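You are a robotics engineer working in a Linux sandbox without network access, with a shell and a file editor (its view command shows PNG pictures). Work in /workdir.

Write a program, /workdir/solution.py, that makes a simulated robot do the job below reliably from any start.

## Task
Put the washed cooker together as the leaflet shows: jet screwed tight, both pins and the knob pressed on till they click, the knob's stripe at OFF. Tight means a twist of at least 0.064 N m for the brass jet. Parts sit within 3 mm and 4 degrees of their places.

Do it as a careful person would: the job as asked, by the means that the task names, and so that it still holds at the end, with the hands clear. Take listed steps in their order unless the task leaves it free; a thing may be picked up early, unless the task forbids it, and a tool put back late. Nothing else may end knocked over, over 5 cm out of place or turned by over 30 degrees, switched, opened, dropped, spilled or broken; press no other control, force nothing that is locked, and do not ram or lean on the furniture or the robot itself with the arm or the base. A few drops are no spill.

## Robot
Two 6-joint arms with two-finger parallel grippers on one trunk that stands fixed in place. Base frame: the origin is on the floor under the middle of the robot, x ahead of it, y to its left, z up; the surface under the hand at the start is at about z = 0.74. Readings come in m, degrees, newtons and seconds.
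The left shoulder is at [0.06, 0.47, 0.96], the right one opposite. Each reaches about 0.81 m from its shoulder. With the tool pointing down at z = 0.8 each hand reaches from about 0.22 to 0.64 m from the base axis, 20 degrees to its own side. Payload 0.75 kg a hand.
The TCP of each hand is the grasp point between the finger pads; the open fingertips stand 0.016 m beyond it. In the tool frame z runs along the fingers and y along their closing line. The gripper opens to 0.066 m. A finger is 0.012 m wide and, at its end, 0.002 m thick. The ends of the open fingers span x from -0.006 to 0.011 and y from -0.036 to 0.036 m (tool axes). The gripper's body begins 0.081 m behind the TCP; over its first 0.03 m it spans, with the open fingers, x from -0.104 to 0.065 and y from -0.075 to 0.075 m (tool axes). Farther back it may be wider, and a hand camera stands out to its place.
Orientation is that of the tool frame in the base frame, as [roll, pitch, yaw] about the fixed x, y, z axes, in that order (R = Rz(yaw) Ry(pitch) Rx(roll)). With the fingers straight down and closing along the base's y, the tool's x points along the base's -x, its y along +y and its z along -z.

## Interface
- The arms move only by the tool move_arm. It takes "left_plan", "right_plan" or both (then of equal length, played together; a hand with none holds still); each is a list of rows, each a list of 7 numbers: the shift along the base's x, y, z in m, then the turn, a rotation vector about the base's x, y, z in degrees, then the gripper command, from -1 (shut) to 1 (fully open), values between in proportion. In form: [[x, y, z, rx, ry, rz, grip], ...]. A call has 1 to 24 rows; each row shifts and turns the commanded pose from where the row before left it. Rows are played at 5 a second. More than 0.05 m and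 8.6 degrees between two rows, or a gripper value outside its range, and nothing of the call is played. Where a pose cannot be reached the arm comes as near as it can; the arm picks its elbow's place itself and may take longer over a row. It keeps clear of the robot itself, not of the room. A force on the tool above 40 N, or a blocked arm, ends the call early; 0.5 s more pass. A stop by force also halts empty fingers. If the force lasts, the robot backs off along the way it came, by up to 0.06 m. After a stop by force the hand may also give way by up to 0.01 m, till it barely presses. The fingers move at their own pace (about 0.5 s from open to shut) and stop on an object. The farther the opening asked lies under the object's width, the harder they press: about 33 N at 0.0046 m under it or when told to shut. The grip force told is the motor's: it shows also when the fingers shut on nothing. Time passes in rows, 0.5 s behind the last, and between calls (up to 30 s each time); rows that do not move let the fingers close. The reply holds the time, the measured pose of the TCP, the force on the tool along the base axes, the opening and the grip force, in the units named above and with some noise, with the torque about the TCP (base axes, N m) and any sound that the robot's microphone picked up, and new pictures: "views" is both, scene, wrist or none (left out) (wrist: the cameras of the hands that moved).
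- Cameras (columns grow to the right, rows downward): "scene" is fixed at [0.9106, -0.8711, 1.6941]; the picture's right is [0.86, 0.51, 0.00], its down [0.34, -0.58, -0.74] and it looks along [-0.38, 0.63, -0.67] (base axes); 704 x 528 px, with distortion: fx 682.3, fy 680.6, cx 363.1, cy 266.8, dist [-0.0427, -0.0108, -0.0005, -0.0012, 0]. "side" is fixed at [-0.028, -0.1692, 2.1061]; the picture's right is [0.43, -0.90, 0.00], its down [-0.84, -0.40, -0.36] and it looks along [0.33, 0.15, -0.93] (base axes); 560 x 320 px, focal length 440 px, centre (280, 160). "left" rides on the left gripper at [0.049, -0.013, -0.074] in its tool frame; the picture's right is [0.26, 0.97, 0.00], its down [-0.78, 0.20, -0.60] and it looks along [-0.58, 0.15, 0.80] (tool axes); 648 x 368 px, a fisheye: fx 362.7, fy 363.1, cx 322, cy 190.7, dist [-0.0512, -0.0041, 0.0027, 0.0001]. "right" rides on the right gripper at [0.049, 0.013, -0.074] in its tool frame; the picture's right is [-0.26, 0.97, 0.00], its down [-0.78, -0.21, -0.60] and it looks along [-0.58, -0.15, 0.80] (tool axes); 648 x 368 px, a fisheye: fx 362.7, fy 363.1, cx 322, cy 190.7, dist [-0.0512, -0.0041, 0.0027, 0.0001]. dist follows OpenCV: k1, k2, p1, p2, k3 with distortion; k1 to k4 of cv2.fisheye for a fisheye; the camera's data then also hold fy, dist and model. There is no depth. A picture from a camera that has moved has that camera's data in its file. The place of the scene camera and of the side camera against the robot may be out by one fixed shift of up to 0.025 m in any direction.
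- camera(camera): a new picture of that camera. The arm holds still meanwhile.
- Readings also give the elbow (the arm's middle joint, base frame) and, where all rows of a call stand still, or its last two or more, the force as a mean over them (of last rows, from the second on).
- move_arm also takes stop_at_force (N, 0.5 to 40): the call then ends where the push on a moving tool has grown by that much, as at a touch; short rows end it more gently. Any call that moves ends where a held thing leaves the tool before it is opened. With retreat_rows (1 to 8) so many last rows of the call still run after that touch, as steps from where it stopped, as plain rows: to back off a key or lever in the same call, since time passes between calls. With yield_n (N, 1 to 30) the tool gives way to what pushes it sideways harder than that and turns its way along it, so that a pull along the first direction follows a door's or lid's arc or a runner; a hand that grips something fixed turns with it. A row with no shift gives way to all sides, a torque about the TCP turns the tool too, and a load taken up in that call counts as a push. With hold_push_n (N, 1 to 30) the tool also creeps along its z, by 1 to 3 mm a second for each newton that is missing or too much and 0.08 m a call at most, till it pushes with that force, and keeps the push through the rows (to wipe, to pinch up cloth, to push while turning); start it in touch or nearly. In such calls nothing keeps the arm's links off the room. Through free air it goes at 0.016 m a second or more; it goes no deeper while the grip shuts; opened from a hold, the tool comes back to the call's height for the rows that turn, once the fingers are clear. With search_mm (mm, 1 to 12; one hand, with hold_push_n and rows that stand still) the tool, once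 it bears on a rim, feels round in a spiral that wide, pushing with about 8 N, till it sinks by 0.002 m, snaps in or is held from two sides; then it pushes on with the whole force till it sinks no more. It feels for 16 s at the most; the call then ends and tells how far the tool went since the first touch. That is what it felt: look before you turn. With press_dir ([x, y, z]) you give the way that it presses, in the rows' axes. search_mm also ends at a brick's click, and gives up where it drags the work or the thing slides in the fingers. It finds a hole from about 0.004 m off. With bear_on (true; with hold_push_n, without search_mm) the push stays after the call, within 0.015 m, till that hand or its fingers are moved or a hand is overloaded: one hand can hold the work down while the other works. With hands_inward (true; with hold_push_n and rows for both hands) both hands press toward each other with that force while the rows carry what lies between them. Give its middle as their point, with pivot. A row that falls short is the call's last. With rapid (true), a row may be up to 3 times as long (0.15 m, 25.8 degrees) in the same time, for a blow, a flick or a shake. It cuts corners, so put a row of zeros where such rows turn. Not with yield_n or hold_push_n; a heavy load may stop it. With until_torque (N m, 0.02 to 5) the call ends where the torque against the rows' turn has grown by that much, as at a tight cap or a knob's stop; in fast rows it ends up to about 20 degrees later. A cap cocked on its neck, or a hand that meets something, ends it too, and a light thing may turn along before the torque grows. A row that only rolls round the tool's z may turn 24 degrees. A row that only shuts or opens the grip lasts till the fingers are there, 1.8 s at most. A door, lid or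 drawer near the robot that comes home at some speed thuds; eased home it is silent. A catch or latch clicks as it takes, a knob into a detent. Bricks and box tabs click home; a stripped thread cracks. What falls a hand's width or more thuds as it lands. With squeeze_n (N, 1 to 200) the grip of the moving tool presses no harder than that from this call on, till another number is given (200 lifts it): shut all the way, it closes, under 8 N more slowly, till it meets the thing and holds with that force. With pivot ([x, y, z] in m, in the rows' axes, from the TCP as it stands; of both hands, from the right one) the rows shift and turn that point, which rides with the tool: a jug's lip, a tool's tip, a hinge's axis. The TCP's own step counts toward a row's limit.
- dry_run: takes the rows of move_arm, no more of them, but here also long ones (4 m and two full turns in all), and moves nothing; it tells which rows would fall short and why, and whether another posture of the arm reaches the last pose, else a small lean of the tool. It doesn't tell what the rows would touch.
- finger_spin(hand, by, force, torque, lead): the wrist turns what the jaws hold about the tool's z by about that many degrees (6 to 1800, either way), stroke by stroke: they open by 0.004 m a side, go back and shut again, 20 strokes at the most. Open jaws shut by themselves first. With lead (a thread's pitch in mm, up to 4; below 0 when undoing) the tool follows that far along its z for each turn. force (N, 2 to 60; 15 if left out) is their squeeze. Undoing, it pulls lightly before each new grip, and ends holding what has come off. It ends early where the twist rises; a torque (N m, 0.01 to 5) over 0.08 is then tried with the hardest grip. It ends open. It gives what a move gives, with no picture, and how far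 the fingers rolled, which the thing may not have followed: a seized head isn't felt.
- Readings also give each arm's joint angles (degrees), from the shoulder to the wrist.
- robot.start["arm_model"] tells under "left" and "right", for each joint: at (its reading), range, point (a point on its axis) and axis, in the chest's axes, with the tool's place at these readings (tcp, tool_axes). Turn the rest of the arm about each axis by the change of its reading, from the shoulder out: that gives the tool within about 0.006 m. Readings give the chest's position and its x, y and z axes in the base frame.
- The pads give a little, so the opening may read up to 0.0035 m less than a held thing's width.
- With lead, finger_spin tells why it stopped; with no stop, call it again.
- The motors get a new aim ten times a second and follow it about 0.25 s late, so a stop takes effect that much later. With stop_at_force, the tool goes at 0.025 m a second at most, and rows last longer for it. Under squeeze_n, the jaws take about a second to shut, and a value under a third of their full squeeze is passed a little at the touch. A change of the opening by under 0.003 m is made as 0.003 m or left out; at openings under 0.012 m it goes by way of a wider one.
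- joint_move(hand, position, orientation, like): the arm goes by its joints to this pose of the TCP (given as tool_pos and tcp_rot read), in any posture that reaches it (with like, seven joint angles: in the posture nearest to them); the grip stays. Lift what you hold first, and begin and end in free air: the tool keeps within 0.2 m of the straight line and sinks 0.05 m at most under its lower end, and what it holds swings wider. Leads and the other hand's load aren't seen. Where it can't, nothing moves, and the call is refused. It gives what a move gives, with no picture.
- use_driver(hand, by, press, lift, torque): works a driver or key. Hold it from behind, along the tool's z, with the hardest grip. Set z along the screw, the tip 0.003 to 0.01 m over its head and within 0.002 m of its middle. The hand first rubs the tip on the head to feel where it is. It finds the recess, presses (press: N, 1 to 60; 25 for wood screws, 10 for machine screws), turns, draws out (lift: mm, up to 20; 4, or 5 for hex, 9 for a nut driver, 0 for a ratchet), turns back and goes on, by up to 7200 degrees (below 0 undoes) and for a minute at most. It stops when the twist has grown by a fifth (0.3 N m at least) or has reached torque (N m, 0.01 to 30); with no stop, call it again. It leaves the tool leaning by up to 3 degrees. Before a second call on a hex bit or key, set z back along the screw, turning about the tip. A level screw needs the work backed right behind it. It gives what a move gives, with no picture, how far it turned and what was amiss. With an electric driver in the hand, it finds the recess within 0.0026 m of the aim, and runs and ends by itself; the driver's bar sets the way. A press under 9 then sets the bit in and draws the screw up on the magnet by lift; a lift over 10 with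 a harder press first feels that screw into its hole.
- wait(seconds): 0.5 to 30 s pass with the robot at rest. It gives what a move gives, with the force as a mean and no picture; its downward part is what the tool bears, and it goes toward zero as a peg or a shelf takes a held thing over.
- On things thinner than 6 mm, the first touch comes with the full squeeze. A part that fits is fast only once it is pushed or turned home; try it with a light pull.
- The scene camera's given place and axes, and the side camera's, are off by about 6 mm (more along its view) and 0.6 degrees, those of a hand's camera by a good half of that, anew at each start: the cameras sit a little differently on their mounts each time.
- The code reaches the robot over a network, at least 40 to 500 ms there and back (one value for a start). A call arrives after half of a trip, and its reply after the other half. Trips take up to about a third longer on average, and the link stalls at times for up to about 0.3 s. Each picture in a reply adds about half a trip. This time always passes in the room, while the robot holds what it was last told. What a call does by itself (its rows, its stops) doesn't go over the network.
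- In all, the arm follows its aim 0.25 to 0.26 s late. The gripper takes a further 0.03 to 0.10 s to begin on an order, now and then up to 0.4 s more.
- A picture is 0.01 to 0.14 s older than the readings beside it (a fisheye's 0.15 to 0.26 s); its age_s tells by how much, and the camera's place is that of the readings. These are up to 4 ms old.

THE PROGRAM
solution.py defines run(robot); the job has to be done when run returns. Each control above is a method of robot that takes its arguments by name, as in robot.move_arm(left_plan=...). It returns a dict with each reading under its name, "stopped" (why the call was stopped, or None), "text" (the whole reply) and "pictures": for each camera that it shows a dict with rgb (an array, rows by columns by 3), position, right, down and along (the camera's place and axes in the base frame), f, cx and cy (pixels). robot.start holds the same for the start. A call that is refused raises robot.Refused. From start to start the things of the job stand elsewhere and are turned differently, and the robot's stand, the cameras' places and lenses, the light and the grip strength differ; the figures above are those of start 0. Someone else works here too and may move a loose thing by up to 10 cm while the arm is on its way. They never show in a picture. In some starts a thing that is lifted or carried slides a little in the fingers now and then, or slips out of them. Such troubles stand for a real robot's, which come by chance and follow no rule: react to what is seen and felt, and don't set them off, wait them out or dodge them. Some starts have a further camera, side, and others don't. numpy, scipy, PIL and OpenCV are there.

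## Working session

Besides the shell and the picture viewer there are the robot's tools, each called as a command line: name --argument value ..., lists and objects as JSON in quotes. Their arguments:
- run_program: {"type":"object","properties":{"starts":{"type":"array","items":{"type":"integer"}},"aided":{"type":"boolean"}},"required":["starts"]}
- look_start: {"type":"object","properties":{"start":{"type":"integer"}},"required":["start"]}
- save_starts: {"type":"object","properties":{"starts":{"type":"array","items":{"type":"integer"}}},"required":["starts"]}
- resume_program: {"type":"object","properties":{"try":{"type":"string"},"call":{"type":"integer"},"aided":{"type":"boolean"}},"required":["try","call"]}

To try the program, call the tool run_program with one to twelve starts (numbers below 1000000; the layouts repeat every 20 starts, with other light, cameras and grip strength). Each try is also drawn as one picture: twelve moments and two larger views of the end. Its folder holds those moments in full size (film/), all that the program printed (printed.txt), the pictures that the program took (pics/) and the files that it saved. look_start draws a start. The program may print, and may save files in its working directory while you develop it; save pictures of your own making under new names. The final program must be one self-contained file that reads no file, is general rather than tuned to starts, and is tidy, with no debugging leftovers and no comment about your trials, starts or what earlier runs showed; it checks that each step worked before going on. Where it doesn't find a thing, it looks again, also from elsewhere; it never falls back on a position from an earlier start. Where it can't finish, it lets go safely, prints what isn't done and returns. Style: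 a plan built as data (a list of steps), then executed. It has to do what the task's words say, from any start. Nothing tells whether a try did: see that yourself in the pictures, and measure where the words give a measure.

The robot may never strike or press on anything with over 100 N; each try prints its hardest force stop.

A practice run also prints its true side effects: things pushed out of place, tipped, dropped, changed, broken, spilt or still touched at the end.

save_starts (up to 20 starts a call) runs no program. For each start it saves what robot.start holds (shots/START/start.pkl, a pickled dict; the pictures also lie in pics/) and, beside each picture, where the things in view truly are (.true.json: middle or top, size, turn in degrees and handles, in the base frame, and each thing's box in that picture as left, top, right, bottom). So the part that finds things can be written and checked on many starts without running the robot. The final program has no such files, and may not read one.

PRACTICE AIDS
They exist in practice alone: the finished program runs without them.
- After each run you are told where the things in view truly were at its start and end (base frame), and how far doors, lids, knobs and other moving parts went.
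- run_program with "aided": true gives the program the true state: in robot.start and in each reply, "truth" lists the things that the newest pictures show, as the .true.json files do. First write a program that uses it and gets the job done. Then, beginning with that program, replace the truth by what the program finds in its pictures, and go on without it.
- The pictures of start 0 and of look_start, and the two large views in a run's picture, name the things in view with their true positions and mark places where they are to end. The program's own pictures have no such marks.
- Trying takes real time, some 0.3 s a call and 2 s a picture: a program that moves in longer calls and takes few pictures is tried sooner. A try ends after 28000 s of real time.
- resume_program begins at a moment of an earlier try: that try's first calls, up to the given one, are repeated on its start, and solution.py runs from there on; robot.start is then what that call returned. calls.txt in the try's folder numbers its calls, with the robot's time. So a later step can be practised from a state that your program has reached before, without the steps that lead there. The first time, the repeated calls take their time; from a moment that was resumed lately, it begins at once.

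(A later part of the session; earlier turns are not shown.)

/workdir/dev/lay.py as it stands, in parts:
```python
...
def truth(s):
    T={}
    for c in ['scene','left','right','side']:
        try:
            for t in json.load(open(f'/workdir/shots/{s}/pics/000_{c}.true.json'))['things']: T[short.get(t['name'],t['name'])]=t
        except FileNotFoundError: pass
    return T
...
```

View /workdir/tmp/a.png

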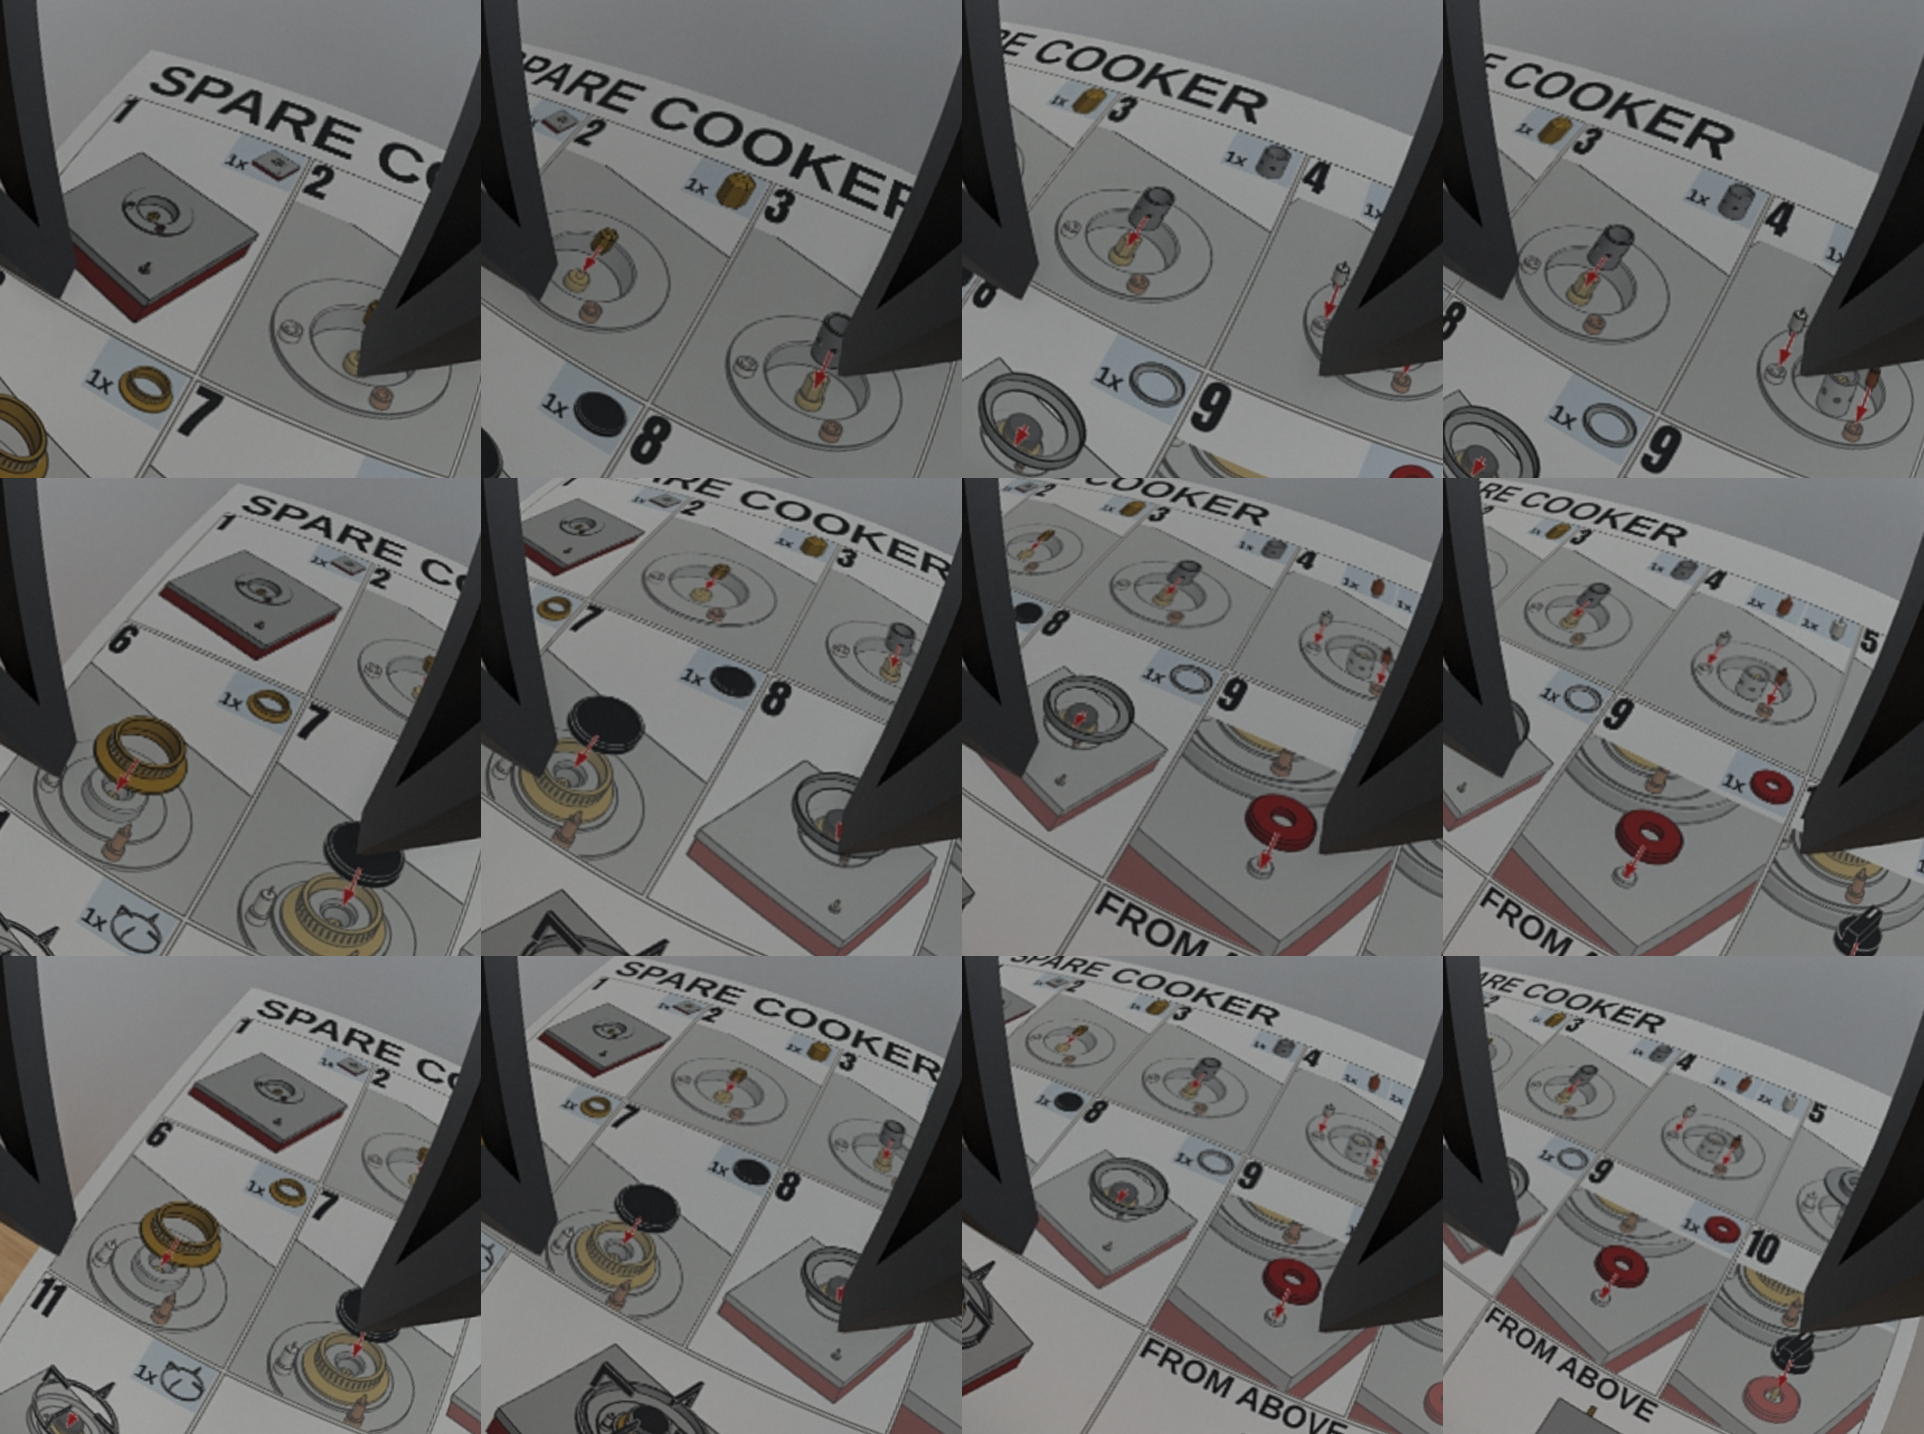

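```bash
cd /workdir; ls runs/004_start10/film; python3 -c "
import cv2; im=cv2.imread('runs/004_start10/film.png'); print(im.shape)"
```

```text
00_0s.png
01_7s.png
02_7s.png
03_14s.png
04_14s.png
05_20s.png
06_20s.png
07_26s.png
08_26s.png
09_31s.png
10_31s.png
11_34s.png
(1000, 1280, 3)
```

View /workdir/runs/004_start10/film.png

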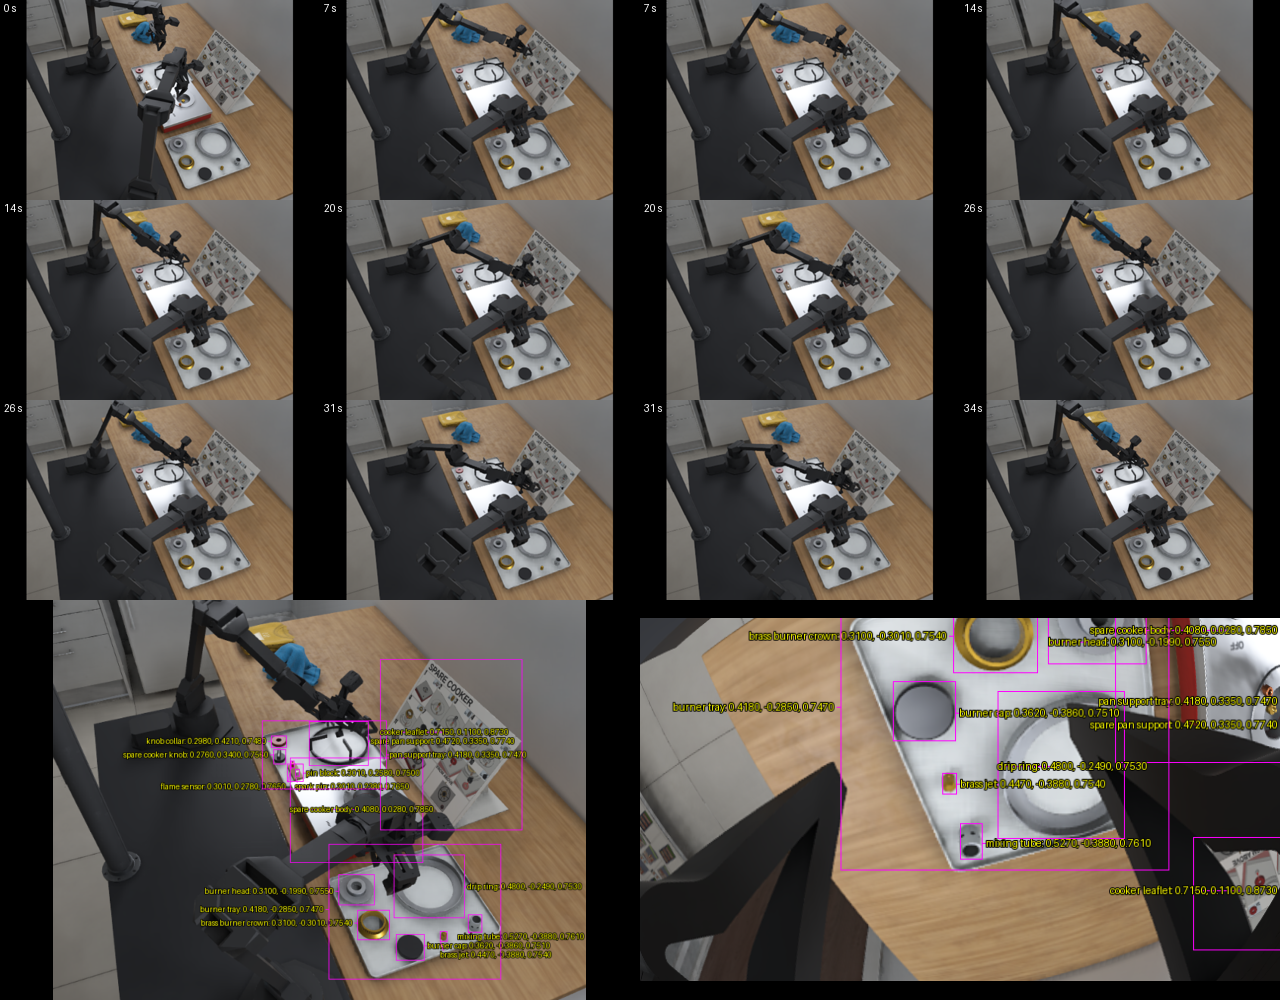

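```bash
cd /workdir
cat > dev/base0.py <<'E'
import numpy as np, cv2, pickle, os, sys, json
from scipy.spatial.transform import Rotation as Rot
DOWN=np.diag([-1.,1,-1])
def rz(d): return Rot.from_euler('z',d,degrees=True).as_matrix()
def ry(d): return Rot.from_euler('y',d,degrees=True).as_matrix()
def rx(d): return Rot.from_euler('x',d,degrees=True).as_matrix()
SH={'left':np.array([.06,.47,.96]),'right':np.array([.06,-.47,.96])}
LOG=[]
def reach(side,p,R): return np.linalg.norm(np.array(p)-0.2*R[:,2]-SH[side])
class Arm:
    def __init__(s,robot,side):
        s.robot=robot; s.side=side; s.grip=1.0; s.upd(robot.start); s.cp=s.p.copy(); s.cR=s.R.copy()
    def upd(s,r):
        s.r=r; s.p=np.array(r[s.side+'_tool_pos']); s.R=Rot.from_euler('xyz',r[s.side+'_tcp_rot'],degrees=True).as_matrix()
    def play(s,rows,**kw):
        for i in range(0,len(rows),24):
            r=s.robot.move_arm(**{s.side+'_plan':[list(map(float,x)) for x in rows[i:i+24]]},**kw); s.upd(r)
            for x in rows[i:i+24]:
                s.cp=s.cp+x[:3]; s.cR=Rot.from_rotvec(x[3:6],degrees=True).as_matrix()@s.cR
            if r['stopped']: print('stopped',r['stopped']); s.cp=s.p.copy(); s.cR=s.R.copy(); break
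        return r
    def go(s,p,R=None,step=0.03,quiet=False,**kw):
        if R is None: R=s.cR
        if reach(s.side,p,R)>0.6: print('TOO FAR',p,reach(s.side,p,R)); return None
        d=np.array(p)-s.cp; w=Rot.from_matrix(R@s.cR.T).as_rotvec(degrees=True)
        n=int(max(1,np.ceil(np.linalg.norm(d)/step),np.ceil(np.linalg.norm(w)/8)))
        r=s.play([[*(d/n),*(w/n),s.grip]]*n,**kw)
        if not quiet: print(s.side,'go',np.round(p,4),'err',np.round((s.p-p)*1000,1),'rot',np.round(Rot.from_matrix(s.R@R.T).as_rotvec(degrees=True),1),'F',r[s.side+'_contact_force'],'t',r['t'])
        return r
    def snap(s,tag):
        r=s.play([[0,0,0,0,0,0,s.grip]])
        c=s.robot.camera(camera=s.side)
        LOG.append(dict(tag=tag,side=s.side,pic=c['pictures'][s.side],truth=c.get('truth'),p=s.p,R=s.R,q=r[s.side+'_joint angles'],open=r[s.side+'_opening'],F=r[s.side+'_contact_force']))
        return c
def save(): pickle.dump(LOG,open('log.pkl','wb'))
CAM={'left':(np.array([0.049,-0.013,-0.074]),np.array([[0.26,0.97,0],[-0.78,0.20,-0.60],[-0.58,0.15,0.80]])),
     'right':(np.array([0.049,0.013,-0.074]),np.array([[-0.26,0.97,0],[-0.78,-0.21,-0.60],[-0.58,-0.15,0.80]]))}
def aim(side,R,target,dist,v=-0.2):
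    c,A=CAM[side]; d=A[2]*np.cos(v)+A[1]*np.sin(v); d/=np.linalg.norm(d)
    return np.array(target)-R@(c+d*dist)
def azim(side,p): d=np.array(p)-SH[side]; return np.degrees(np.arctan2(d[1],d[0]))
def ori(az,lean,roll=0): return rz(az)@ry(-lean)@DOWN@rz(roll)
E
cat dev/base0.py > solution.py; cat >> solution.py <<'E'
def run(robot):
    T={t['name']:np.array(t['centre']) for t in robot.start['truth']}
    L=Arm(robot,'left'); R=Arm(robot,'right')
    L.go([0.3,0.35,1.0],DOWN)
    def views(A,name,tgt,specs):
        for daz,lean,h in specs:
            Rt=ori(azim(A.side,tgt)+daz,lean)
            p=np.array(tgt)+[0,0,0]-Rt[:,2]*h
            up=A.cp.copy(); up[2]=max(up[2],0.89); A.go(up,quiet=True)
            q=p.copy(); q[2]=max(q[2],0.89)
            if A.go(q,Rt,quiet=True) is None: continue
            if q[2]>p[2]: A.go(p,Rt,quiet=True)
            A.snap(name)
        up=A.cp.copy(); up[2]=max(up[2],0.89); A.go(up,quiet=True)
    b=T['spare cooker body']
    views(R,'burner',b+[0.025,0,0.025],[(0,0,0.15),(0,0,0.06),(0,-15,0.06),(0,20,0.06),(40,20,0.06),(-40,20,0.06)])
    views(R,'spindle',b+[-0.09,-0.08,0.04],[(0,0,0.05),(0,-20,0.05),(40,25,0.05),(-40,25,0.05)])
    for n in ['burner head','brass burner crown','burner cap','brass jet','mixing tube','drip ring']:
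        views(R,n,T[n],[(0,-20,0.06),(0,30,0.06)] if n!='drip ring' else [(0,-20,0.1),(0,30,0.1)])
    for n in ['spark pin','flame sensor','spare cooker knob','knob collar','spare pan support']:
        views(L,n,T[n],[(0,-10,0.05),(0,30,0.06)] if n!='spare pan support' else [(0,-20,0.15),(0,30,0.14)])
    save()
E
```

```text
(no output)
```

run_program --starts '[2]' --aided true

```text
start 2: the program ran to its end; ended at 179 s after 167 calls; force stops 0; side effects: none; picture: runs/005_start2/film.png
truly, at the start (base frame, m): spare cooker body middle [0.41, -0.058, 0.785], turned -90.0 degrees; mixing tube middle [0.52, -0.479, 0.761], turned -89.0 degrees; burner head middle [0.299, -0.293, 0.755], turned -89.0 degrees; brass burner crown middle [0.3, -0.395, 0.754], turned -89.0 degrees; burner cap middle [0.355, -0.48, 0.751], turned -89.0 degrees; drip ring middle [0.47, -0.341, 0.753], turned -89.0 degrees; spare pan support middle [0.446, 0.259, 0.774], turned 165.0 degrees; knob collar middle [0.283, 0.327, 0.748], turned -89.0 degrees; brass jet middle [0.44, -0.48, 0.754], turned 91.0 degrees; spare cooker knob middle [0.284, 0.253, 0.756], turned -89.0 degrees; spark pin middle [0.286, 0.144, 0.765], turned 91.0 degrees; flame sensor middle [0.285, 0.184, 0.765], turned 91.0 degrees; pin block middle [0.285, 0.164, 0.75], turned -89.0 degrees; burner tray middle [0.408, -0.378, 0.747], turned -89.0 degrees; pan support tray middle [0.402, 0.24, 0.747], turned -89.0 degrees; cooker leaflet middle [0.704, -0.139, 0.873], turned -85.0 degrees
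truly, at the end (base frame, m): spare cooker body middle [0.41, -0.058, 0.785], turned -90.0 degrees; mixing tube middle [0.52, -0.479, 0.761], turned -89.0 degrees; burner head middle [0.299, -0.293, 0.755], turned -89.0 degrees; brass burner crown middle [0.3, -0.395, 0.754], turned -89.0 degrees; burner cap middle [0.355, -0.48, 0.751], turned -89.0 degrees; drip ring middle [0.47, -0.341, 0.753], turned -89.0 degrees; spare pan support middle [0.446, 0.259, 0.774], turned 165.0 degrees; knob collar middle [0.283, 0.327, 0.748], turned -89.0 degrees; brass jet middle [0.44, -0.48, 0.754], turned 91.0 degrees; spare cooker knob middle [0.284, 0.253, 0.756], turned -89.0 degrees; spark pin middle [0.286, 0.144, 0.765], turned 91.0 degrees; flame sensor middle [0.285, 0.184, 0.765], turned 91.0 degrees; burner tray middle [0.408, -0.378, 0.747], turned -89.0 degrees; pan support tray middle [0.402, 0.24, 0.747], turned -89.0 degrees; pin block middle [0.285, 0.164, 0.75], turned -89.0 degrees; cooker leaflet middle [0.704, -0.139, 0.873], turned -85.0 degrees
left go [0.3  0.35 1.  ] err [-0.5 -0.9  5.4] rot [-0.5  0.4  0.2] F [4.6, -2.9, 1.6] t 2.4
TOO FAR [ 0.44545297 -0.04651567  0.89      ] 0.6364359910450028
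```

```bash
cd /workdir; cat > dev/mont.py <<'E'
import pickle,sys,cv2,numpy as np
def mont(ims,cols,fn,scale=1.0,labels=None):
    ims=[cv2.resize(i,None,fx=scale,fy=scale,interpolation=cv2.INTER_CUBIC if scale>1 else cv2.INTER_AREA) if scale!=1 else i.copy() for i in ims]
    H=max(i.shape[0] for i in ims); W=max(i.shape[1] for i in ims)
    out=np.zeros((H*((len(ims)+cols-1)//cols),W*cols,3),np.uint8)
    for k,i in enumerate(ims):
        i=np.ascontiguousarray(i)
        if labels is not None: cv2.putText(i,str(labels[k]),(3,14),0,.5,(255,0,255),1,cv2.LINE_AA)
        out[k//cols*H:k//cols*H+i.shape[0],k%cols*W:k%cols*W+i.shape[1]]=i
    cv2.imwrite(fn,out[...,::-1])
E
python3 - <<'E'
import sys; sys.path.insert(0,'dev')
from mont import *
L=pickle.load(open('runs/005_start2/log.pkl','rb'))
print([(i,l['tag']) for i,l in enumerate(L)])
print(L[0]['truth'][:2])
f=lambda l:np.rot90(l['pic']['rgb'],2)[30:,130:520]
mont([f(l) for l in L[:9]],3,'tmp/a.png',1.3,range(9))
mont([f(l) for l in L[9:21]],4,'tmp/b.png',1.1,range(9,21))
mont([f(l) for l in L[21:]],4,'tmp/c.png',1.1,range(21,40))
E
```

```text
[(0, 'burner'), (1, 'burner'), (2, 'burner'), (3, 'burner'), (4, 'burner'), (5, 'spindle'), (6, 'spindle'), (7, 'spindle'), (8, 'spindle'), (9, 'burner head'), (10, 'burner head'), (11, 'brass burner crown'), (12, 'brass burner crown'), (13, 'burner cap'), (14, 'burner cap'), (15, 'brass jet'), (16, 'brass jet'), (17, 'mixing tube'), (18, 'mixing tube'), (19, 'drip ring'), (20, 'drip ring'), (21, 'spark pin'), (22, 'spark pin'), (23, 'flame sensor'), (24, 'flame sensor'), (25, 'spare cooker knob'), (26, 'spare cooker knob'), (27, 'knob collar'), (28, 'knob collar'), (29, 'spare pan support'), (30, 'spare pan support')]
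[{'name': 'spare cooker body', 'centre': [0.41, -0.058, 0.785], 'size': [0.276, 0.294, 0.09], 'yaw': -90.0, 'tilt': 0, 'foot_top_z': [0.74, 0.829]}, {'name': 'mixing tube', 'centre': [0.52, -0.479, 0.761], 'size': [0.025, 0.025, 0.034], 'yaw': -89.0, 'tilt': 0, 'foot_top_z': [0.744, 0.778]}]
```

View /workdir/tmp/a.png

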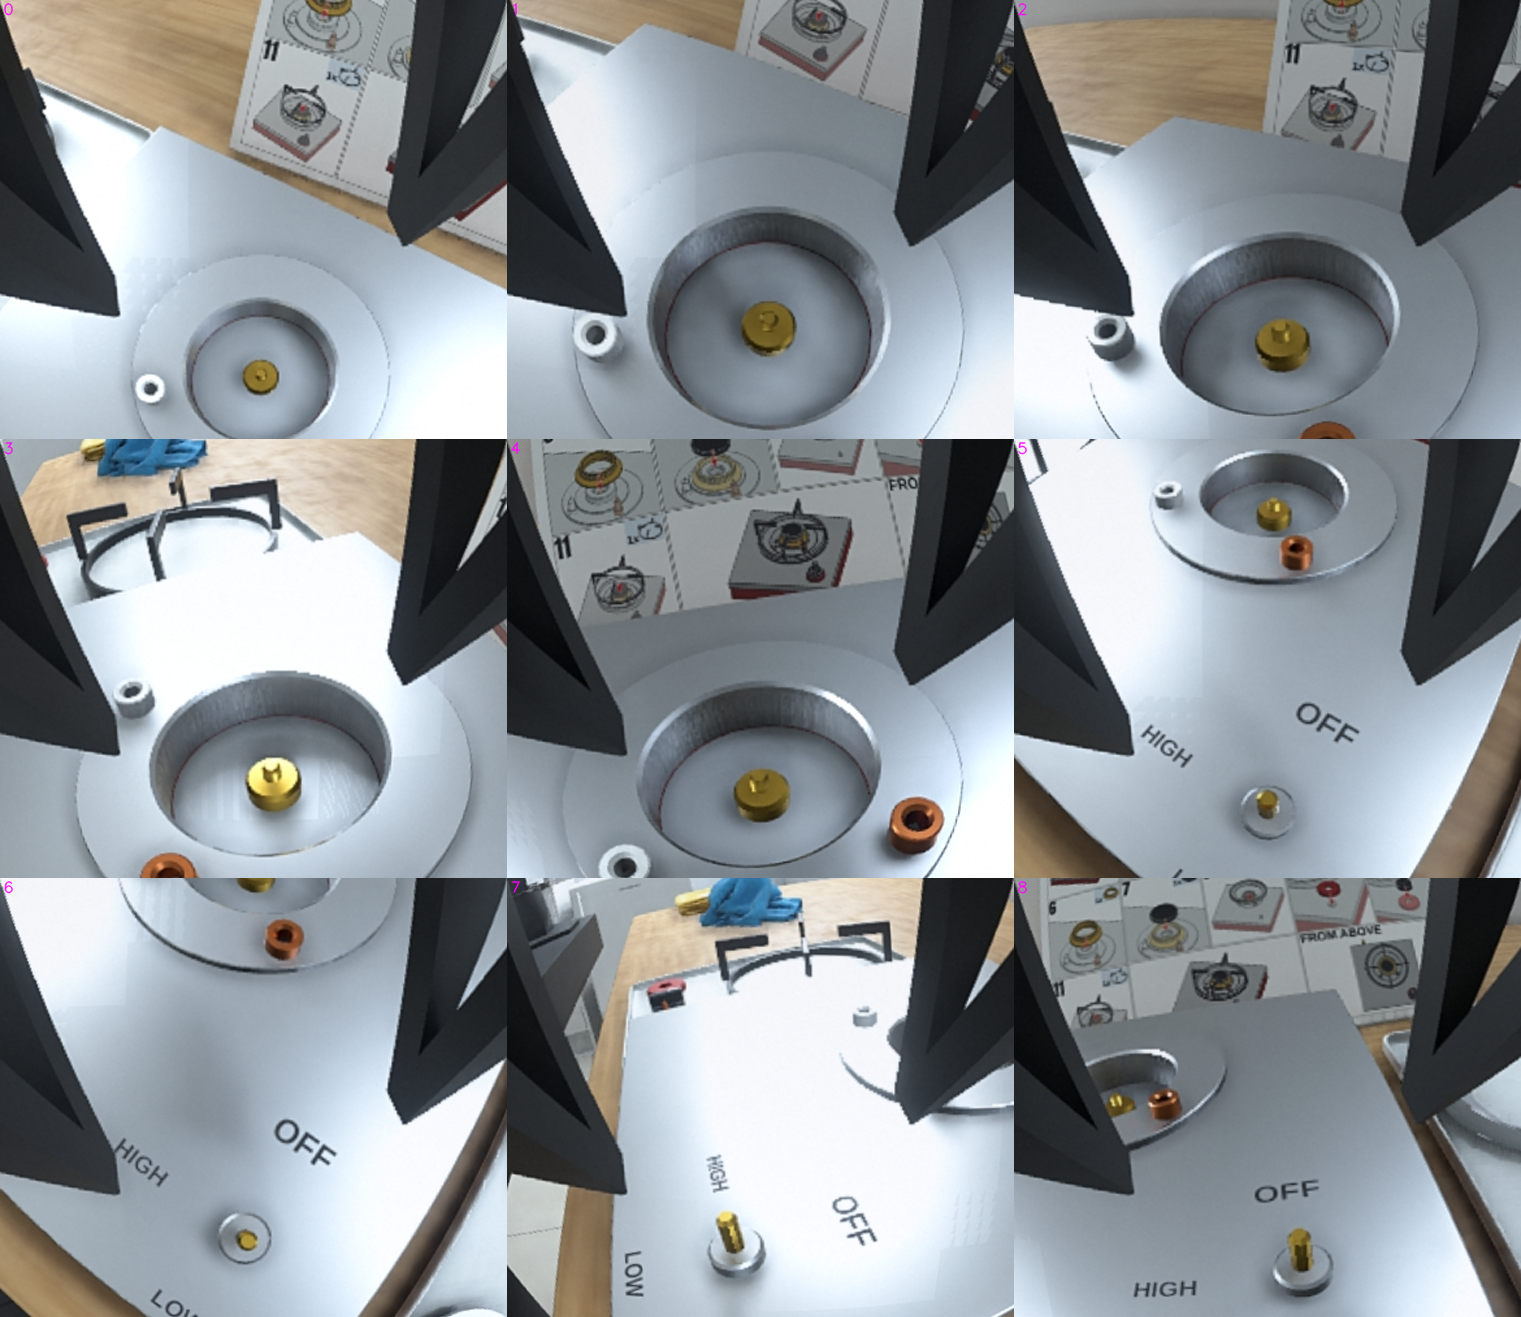

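View /workdir/tmp/b.png

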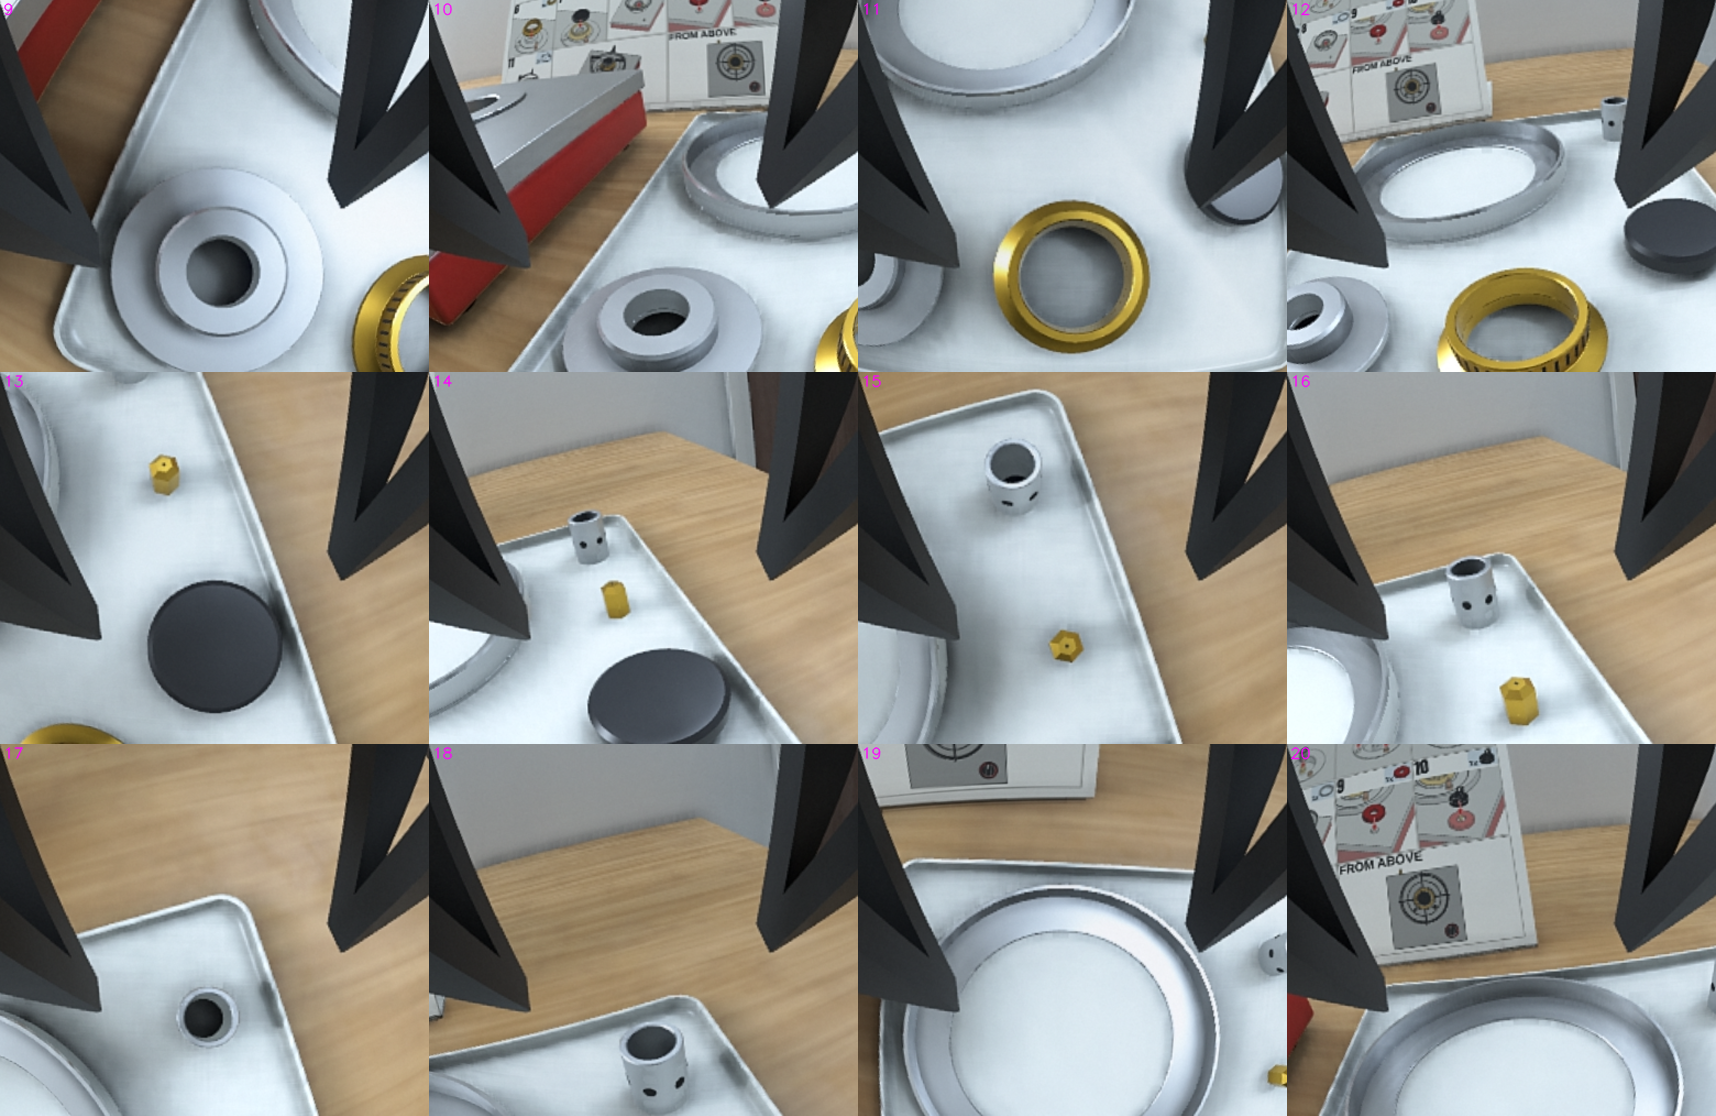

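View /workdir/tmp/c.png

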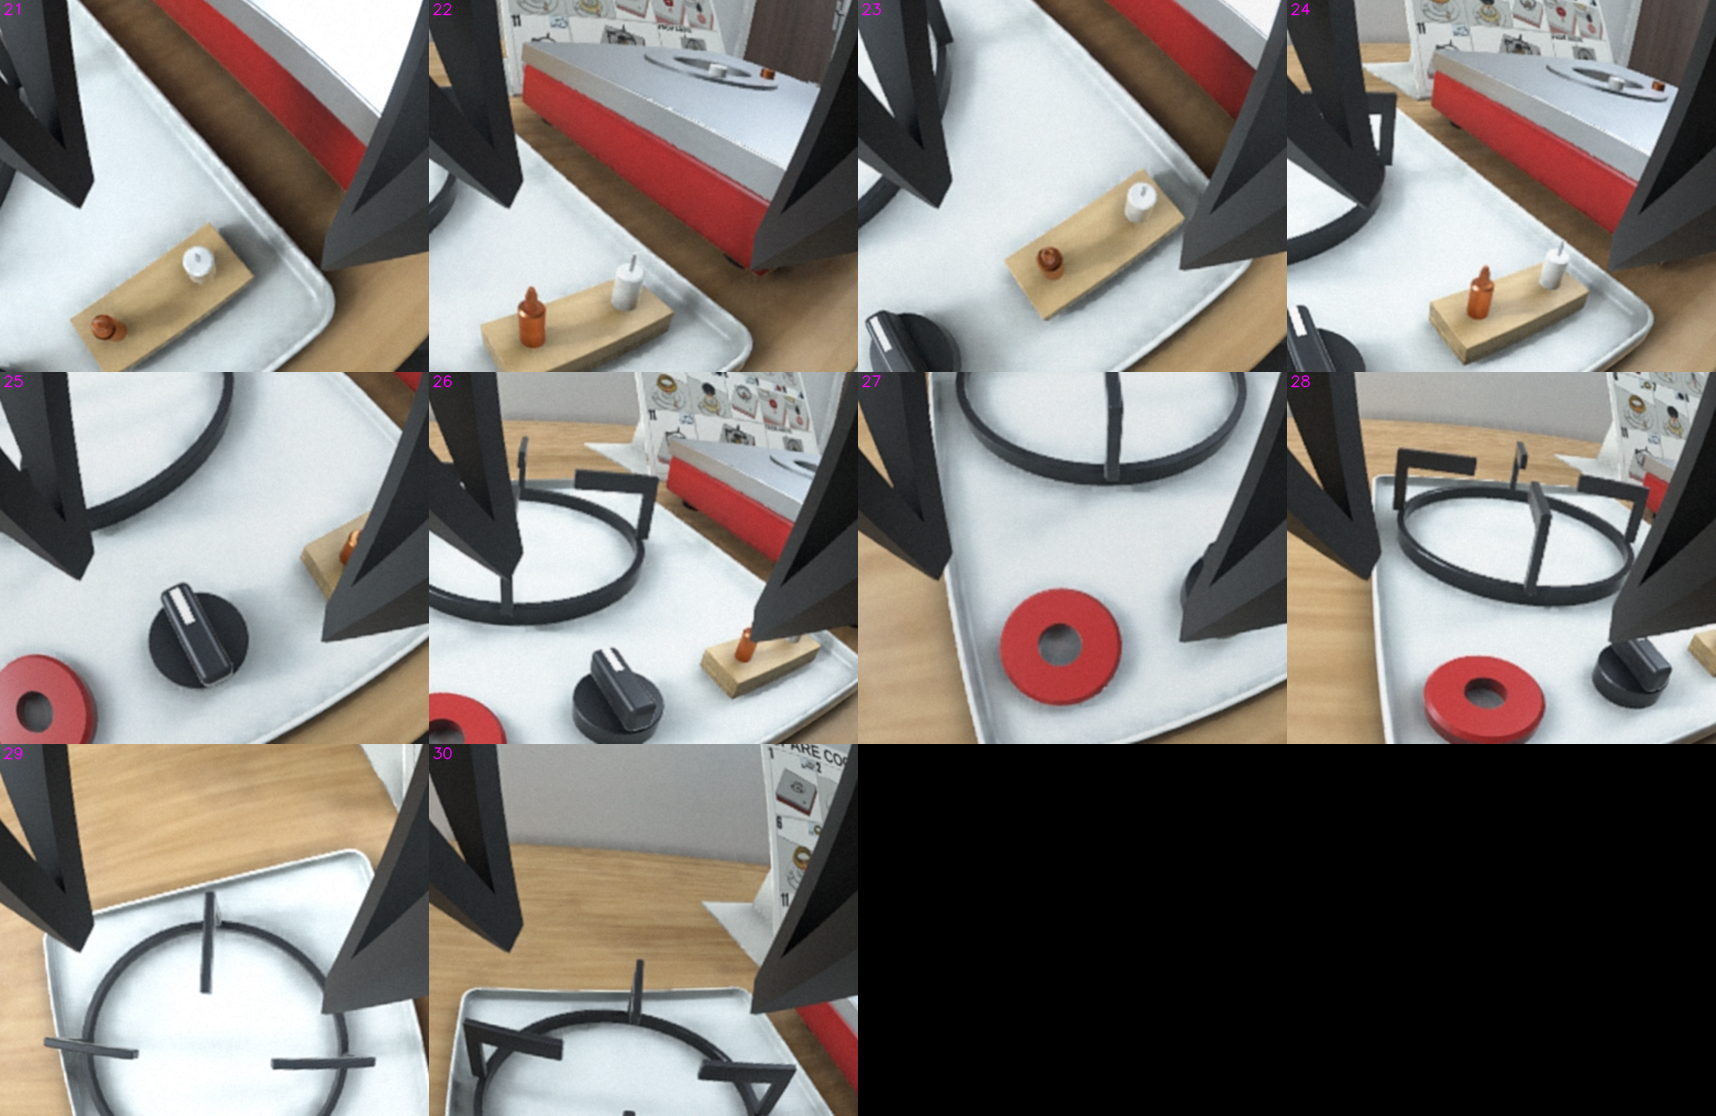

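```bash
cd /workdir; cat > dev/vis0.py <<'E'
import numpy as np, cv2, pickle, sys
from scipy.spatial.transform import Rotation as Rot
from scipy.optimize import least_squares
from scipy.ndimage import map_coordinates
sys.path.insert(0,'/workdir/dev')
from mont import mont
class Cam:
    def __init__(s,pic,pos=None,A=None):
        s.pic=pic; s.pos=np.array(pic['position'],float) if pos is None else pos
        if A is None:
            A=np.array([pic['right'],pic['down'],pic['along']],float); u,_,v=np.linalg.svd(A); A=u@v
        s.A=A; s.f=np.array([pic['f'],pic.get('fy',pic['f'])]); s.c=np.array([pic['cx'],pic['cy']]); s.k=np.array(pic.get('dist',[0]*5),float); s.fish=pic.get('model')=='fisheye'
    def moved(s,x,about=None):
        R=Rot.from_rotvec(x[3:6]).as_matrix(); o=s.pos if about is None else about
        return Cam(s.pic,o+R@(s.pos-o)+x[:3],s.A@R.T)
    def project(s,P):
        q=(np.asarray(P)-s.pos)@s.A.T
        if s.fish:
            r=np.hypot(q[...,0],q[...,1])+1e-12; t=np.arctan2(r,q[...,2]); t2=t*t; k=s.k
            d=t*(1+t2*(k[0]+t2*(k[1]+t2*(k[2]+t2*k[3]))))
            return q[...,:2]*(d/r)[...,None]*s.f+s.c
        x,y=q[...,0]/q[...,2],q[...,1]/q[...,2]; r2=x*x+y*y; k=s.k; g=1+r2*(k[0]+r2*(k[1]+r2*k[4]))
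        return np.stack([x*g+2*k[2]*x*y+k[3]*(r2+2*x*x),y*g+k[2]*(r2+2*y*y)+2*k[3]*x*y],-1)*s.f+s.c
    def ray(s,px):
        m=(np.asarray(px,float)-s.c)/s.f; d=np.linalg.norm(m,axis=-1)+1e-12; t=d.copy(); k=s.k
        for _ in range(8): t2=t*t; t=d/(1+t2*(k[0]+t2*(k[1]+t2*(k[2]+t2*k[3]))))
        return np.concatenate([m*(np.sin(t)/d)[...,None],np.cos(t)[...,None]],-1)@s.A
    def hit(s,px,z):
        d=s.ray(px); return s.pos+d*((z-s.pos[2])/d[...,2])[...,None]
def rectify(cam,c,half,res=0.0005):
    g=np.arange(-half,half,res); X,Y=np.meshgrid(-g,-g,indexing='ij')
    px=cam.project(np.stack([X+c[0],Y+c[1],np.full_like(X,c[2])],-1)).astype(np.float32)
    return cv2.remap(cam.pic['rgb'],px[...,0],px[...,1],cv2.INTER_CUBIC)
def zoom(im,c,h,k):
    M=np.array([[k,0,k*(h-c[0])],[0,k,k*(h-c[1])]],float)
    return cv2.warpAffine(im,M,(int(2*h*k),int(2*h*k)),flags=cv2.INTER_CUBIC)
E
cat dev/base0.py > solution.py; cat >> solution.py <<'E'
def run(robot):
    T={t['name']:np.array(t['centre']) for t in robot.start['truth']}
    L=Arm(robot,'left'); R=Arm(robot,'right')
    L.go([0.3,0.38,1.0],DOWN)
    b=T['spare cooker body']+[0.02,0,0.025]
    rng=np.random.default_rng(0)
    for A,home in ((R,[0.3,-0.38,1.0]),(L,[0.3,0.38,1.0])):
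        n=0
        while n<30:
            az=azim(A.side,b)+rng.uniform(-35,35); lean=rng.uniform(-25,35); roll=rng.uniform(-50,50)
            Rt=ori(az,lean)@rz(roll)
            p=aim(A.side,Rt,b+[-0.02,-0.01,0],rng.uniform(0.17,0.36),rng.uniform(-0.25,-0.05))
            if reach(A.side,p,Rt)>0.59 or p[2]<0.87 or p[0]>0.5: continue
            A.go(p,Rt); A.snap('body'); n+=1
        A.go(home,DOWN)
    save()
E
```

```text
(no output)
```

run_program --starts '[9]' --aided true

```text
start 9: the program ran to its end; ended at 203 s after 183 calls; force stops 0; side effects: none; picture: runs/006_start9/film.png
truly, at the start (base frame, m): spare cooker body middle [0.431, -0.029, 0.785], turned -92.0 degrees; mixing tube middle [0.487, -0.427, 0.761], turned 0.0 degrees; burner head middle [0.302, -0.244, 0.755], turned -90.0 degrees; brass burner crown middle [0.302, -0.346, 0.754], turned -90.0 degrees; burner cap middle [0.355, -0.431, 0.751], turned -90.0 degrees; drip ring middle [0.472, -0.294, 0.753], turned -90.0 degrees; spare pan support middle [0.467, 0.284, 0.774], turned -88.0 degrees; knob collar middle [0.292, 0.364, 0.748], turned -88.0 degrees; brass jet middle [0.44, -0.433, 0.754], turned 90.0 degrees; spare cooker knob middle [0.295, 0.29, 0.756], turned -88.0 degrees; spark pin middle [0.3, 0.181, 0.765], turned 92.0 degrees; flame sensor middle [0.298, 0.221, 0.765], turned 92.0 degrees; pin block middle [0.299, 0.201, 0.75], turned -88.0 degrees; pan support tray middle [0.413, 0.281, 0.747], turned -88.0 degrees; burner tray middle [0.41, -0.33, 0.747], turned -90.0 degrees; cooker leaflet middle [0.718, -0.049, 0.873], turned -92.0 degrees
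truly, at the end (base frame, m): spare cooker body middle [0.431, -0.029, 0.785], turned -92.0 degrees; mixing tube middle [0.487, -0.427, 0.761], turned 0.0 degrees; burner head middle [0.302, -0.244, 0.755], turned -90.0 degrees; brass burner crown middle [0.302, -0.346, 0.754], turned -90.0 degrees; burner cap middle [0.355, -0.431, 0.751], turned -90.0 degrees; drip ring middle [0.472, -0.294, 0.753], turned -90.0 degrees; spare pan support middle [0.467, 0.284, 0.774], turned -88.0 degrees; knob collar middle [0.292, 0.364, 0.748], turned -88.0 degrees; brass jet middle [0.44, -0.433, 0.754], turned 90.0 degrees; spare cooker knob middle [0.295, 0.29, 0.756], turned -88.0 degrees; spark pin middle [0.3, 0.181, 0.765], turned 92.0 degrees; flame sensor middle [0.298, 0.221, 0.765], turned 92.0 degrees; burner tray middle [0.41, -0.33, 0.747], turned -90.0 degrees; pan support tray middle [0.413, 0.281, 0.747], turned -88.0 degrees; pin block middle [0.299, 0.201, 0.75], turned -88.0 degrees
 0.8896] err [-3.3 -0.6  2.8] rot [ 0.   0.6 -0.3] F [0.6, -2.8, 3.5] t 130.4
left go [0.4142 0.0073 0.8936] err [-0.3  3.9 -4.7] rot [0.4 1.7 1. ] F [-8.5, 11.4, -1.1] t 133.3
left go [ 0.3463 -0.0078  0.894 ] err [ -0.8   2.3 -13.3] rot [ 0.9  1.  -0.7] F [5.9, -10.2, -1.4] t 136.7
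left go [0.4331 0.1049 0.954 ] err [-4.3  2.9 -3.9] rot [0.7 2.1 0.2] F [-7.7, 6.1, -1.3] t 140.6
left go [0.4147 0.047  0.9282] err [-5.1  5.  -3.3] rot [ 0.9  2.3 -0.6] F [-6.7, 7.3, -1.2] t 143.1
left go [ 0.3773 -0.0204  0.9289] err [ 1.6  5.1 -3.8] rot [0.4 0.7 0.1] F [-7.6, 13.3, -2.1] t 147.0
left go [0.3578 0.0623 1.0468] err [ 1.4 -3.2 -9.3] rot [0.5 1.3 0.4] F [6.5, -7.3, 2.6] t 149.9
left go [0.2617 0.0646 0.9683] err [ 2.1  0.2 -4.1] rot [ 0.5  1.1 -0.3] F [4.1, -8.9, 0.9] t 152.8
left go [0.358  0.0283 0.9385] err [-2.3  3.8 -3.1] rot [ 0.3  0.8 -0.1] F [-4.9, 6.3, -0.4] t 155.7
left go [0.396  0.0062 0.8704] err [-2.7 -0.3  1.9] rot [-0.1  0.5 -0.4] F [0.7, -1.4, 2.5] t 158.1
left go [0.327  0.0601 0.9335] err [ 1.9 -0.5 -8. ] rot [0.2 1.6 0.3] F [5.0, -7.9, -0.9] t 161.2
left go [0.3275 0.054  0.9558] err [ 2.5  1.9 -8.9] rot [1.  1.5 0. ] F [5.2, -7.2, 1.1] t 163.2
left go [0.3952 0.0166 0.8874] err [-4.2  4.9 -4.1] rot [ 0.6  1.3 -0.1] F [-6.6, 8.3, -0.9] t 165.9
left go [0.3713 0.0719 0.9547] err [-1.2 -1.5 -9. ] rot [ 0.6  1.6 -0. ] F [6.0, -8.3, 1.0] t 168.5
left go [0.3392 0.0355 0.904 ] err [ 0.2  1.5 -3.9] rot [ 0.4  1.3 -0.3] F [4.3, -5.2, 0.2] t 171.4
left go [ 0.3429 -0.0053  0.9106] err [ 1.4  6.7 -3.5] rot [ 0.2  0.3 -0.2] F [-3.9, 8.5, -0.8] t 174.0
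left go [0.3779 0.0312 0.9293] err [-3.7  2.3 -2.8] rot [0.2 1.5 0.3] F [-6.9, 7.6, -1.2] t 177.1
left go [ 0.3239 -0.001   0.9738] err [ -0.9   3.  -13. ] rot [ 1.   0.9 -0.4] F [-1.7, 3.4, -2.6] t 179.9
left go [0.427  0.0618 0.9364] err [-4.2  1.8 -2.7] rot [1.  2.1 0.4] F [-8.5, 8.7, -1.3] t 184.0
left go [0.4346 0.048  0.9109] err [ -3.5   0.8 -12.7] rot [ 2.   2.4 -0.5] F [7.6, -8.6, -0.7] t 186.6
left go [0.3839 0.0417 0.9935] err [ 0.3  2.8 -1.3] rot [0.1 1.4 0. ] F [-7.4, 10.0, -2.4] t 189.9
left go [ 0.3982 -0.0191  0.8851] err [ 0.5  7.2 -3.2] rot [ 0.7  0.9 -0.1] F [-8.0, 11.7, -1.1] t 192.9
left go [ 0.3057 -0.015   0.986 ] err [  0.9  -0.9 -11.7] rot [ 0.8  0.5 -0.5] F [5.0, -11.0, 1.3] t 195.8
left go [ 0.3574 -0.0033  0.9136] err [-3.1 -0.5  1.7] rot [-0.5  0.9 -0.3] F [-0.3, -2.1, 2.3] t 198.6
left go [0.3  0.38 1.  ] err [ 0.9 -1.   4.2] rot [-0.4 -0.2 -0.2] F [5.5, -1.4, 2.2] t 203.3
```

```bash
cd /workdir; python3 - <<'E'
import sys; sys.path.insert(0,'dev')
from vis0 import *
L=pickle.load(open('runs/006_start9/log.pkl','rb'))
ims=[];lab=[]
for i,l in enumerate(L):
    if i%5==0:
        ims.append(rectify(Cam(l['pic']),[0.431,-0.029,0.805],0.18,0.001)); lab.append(i)
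mont(ims,4,'tmp/a.png',1,lab)
E
```

```text
(no output)
```

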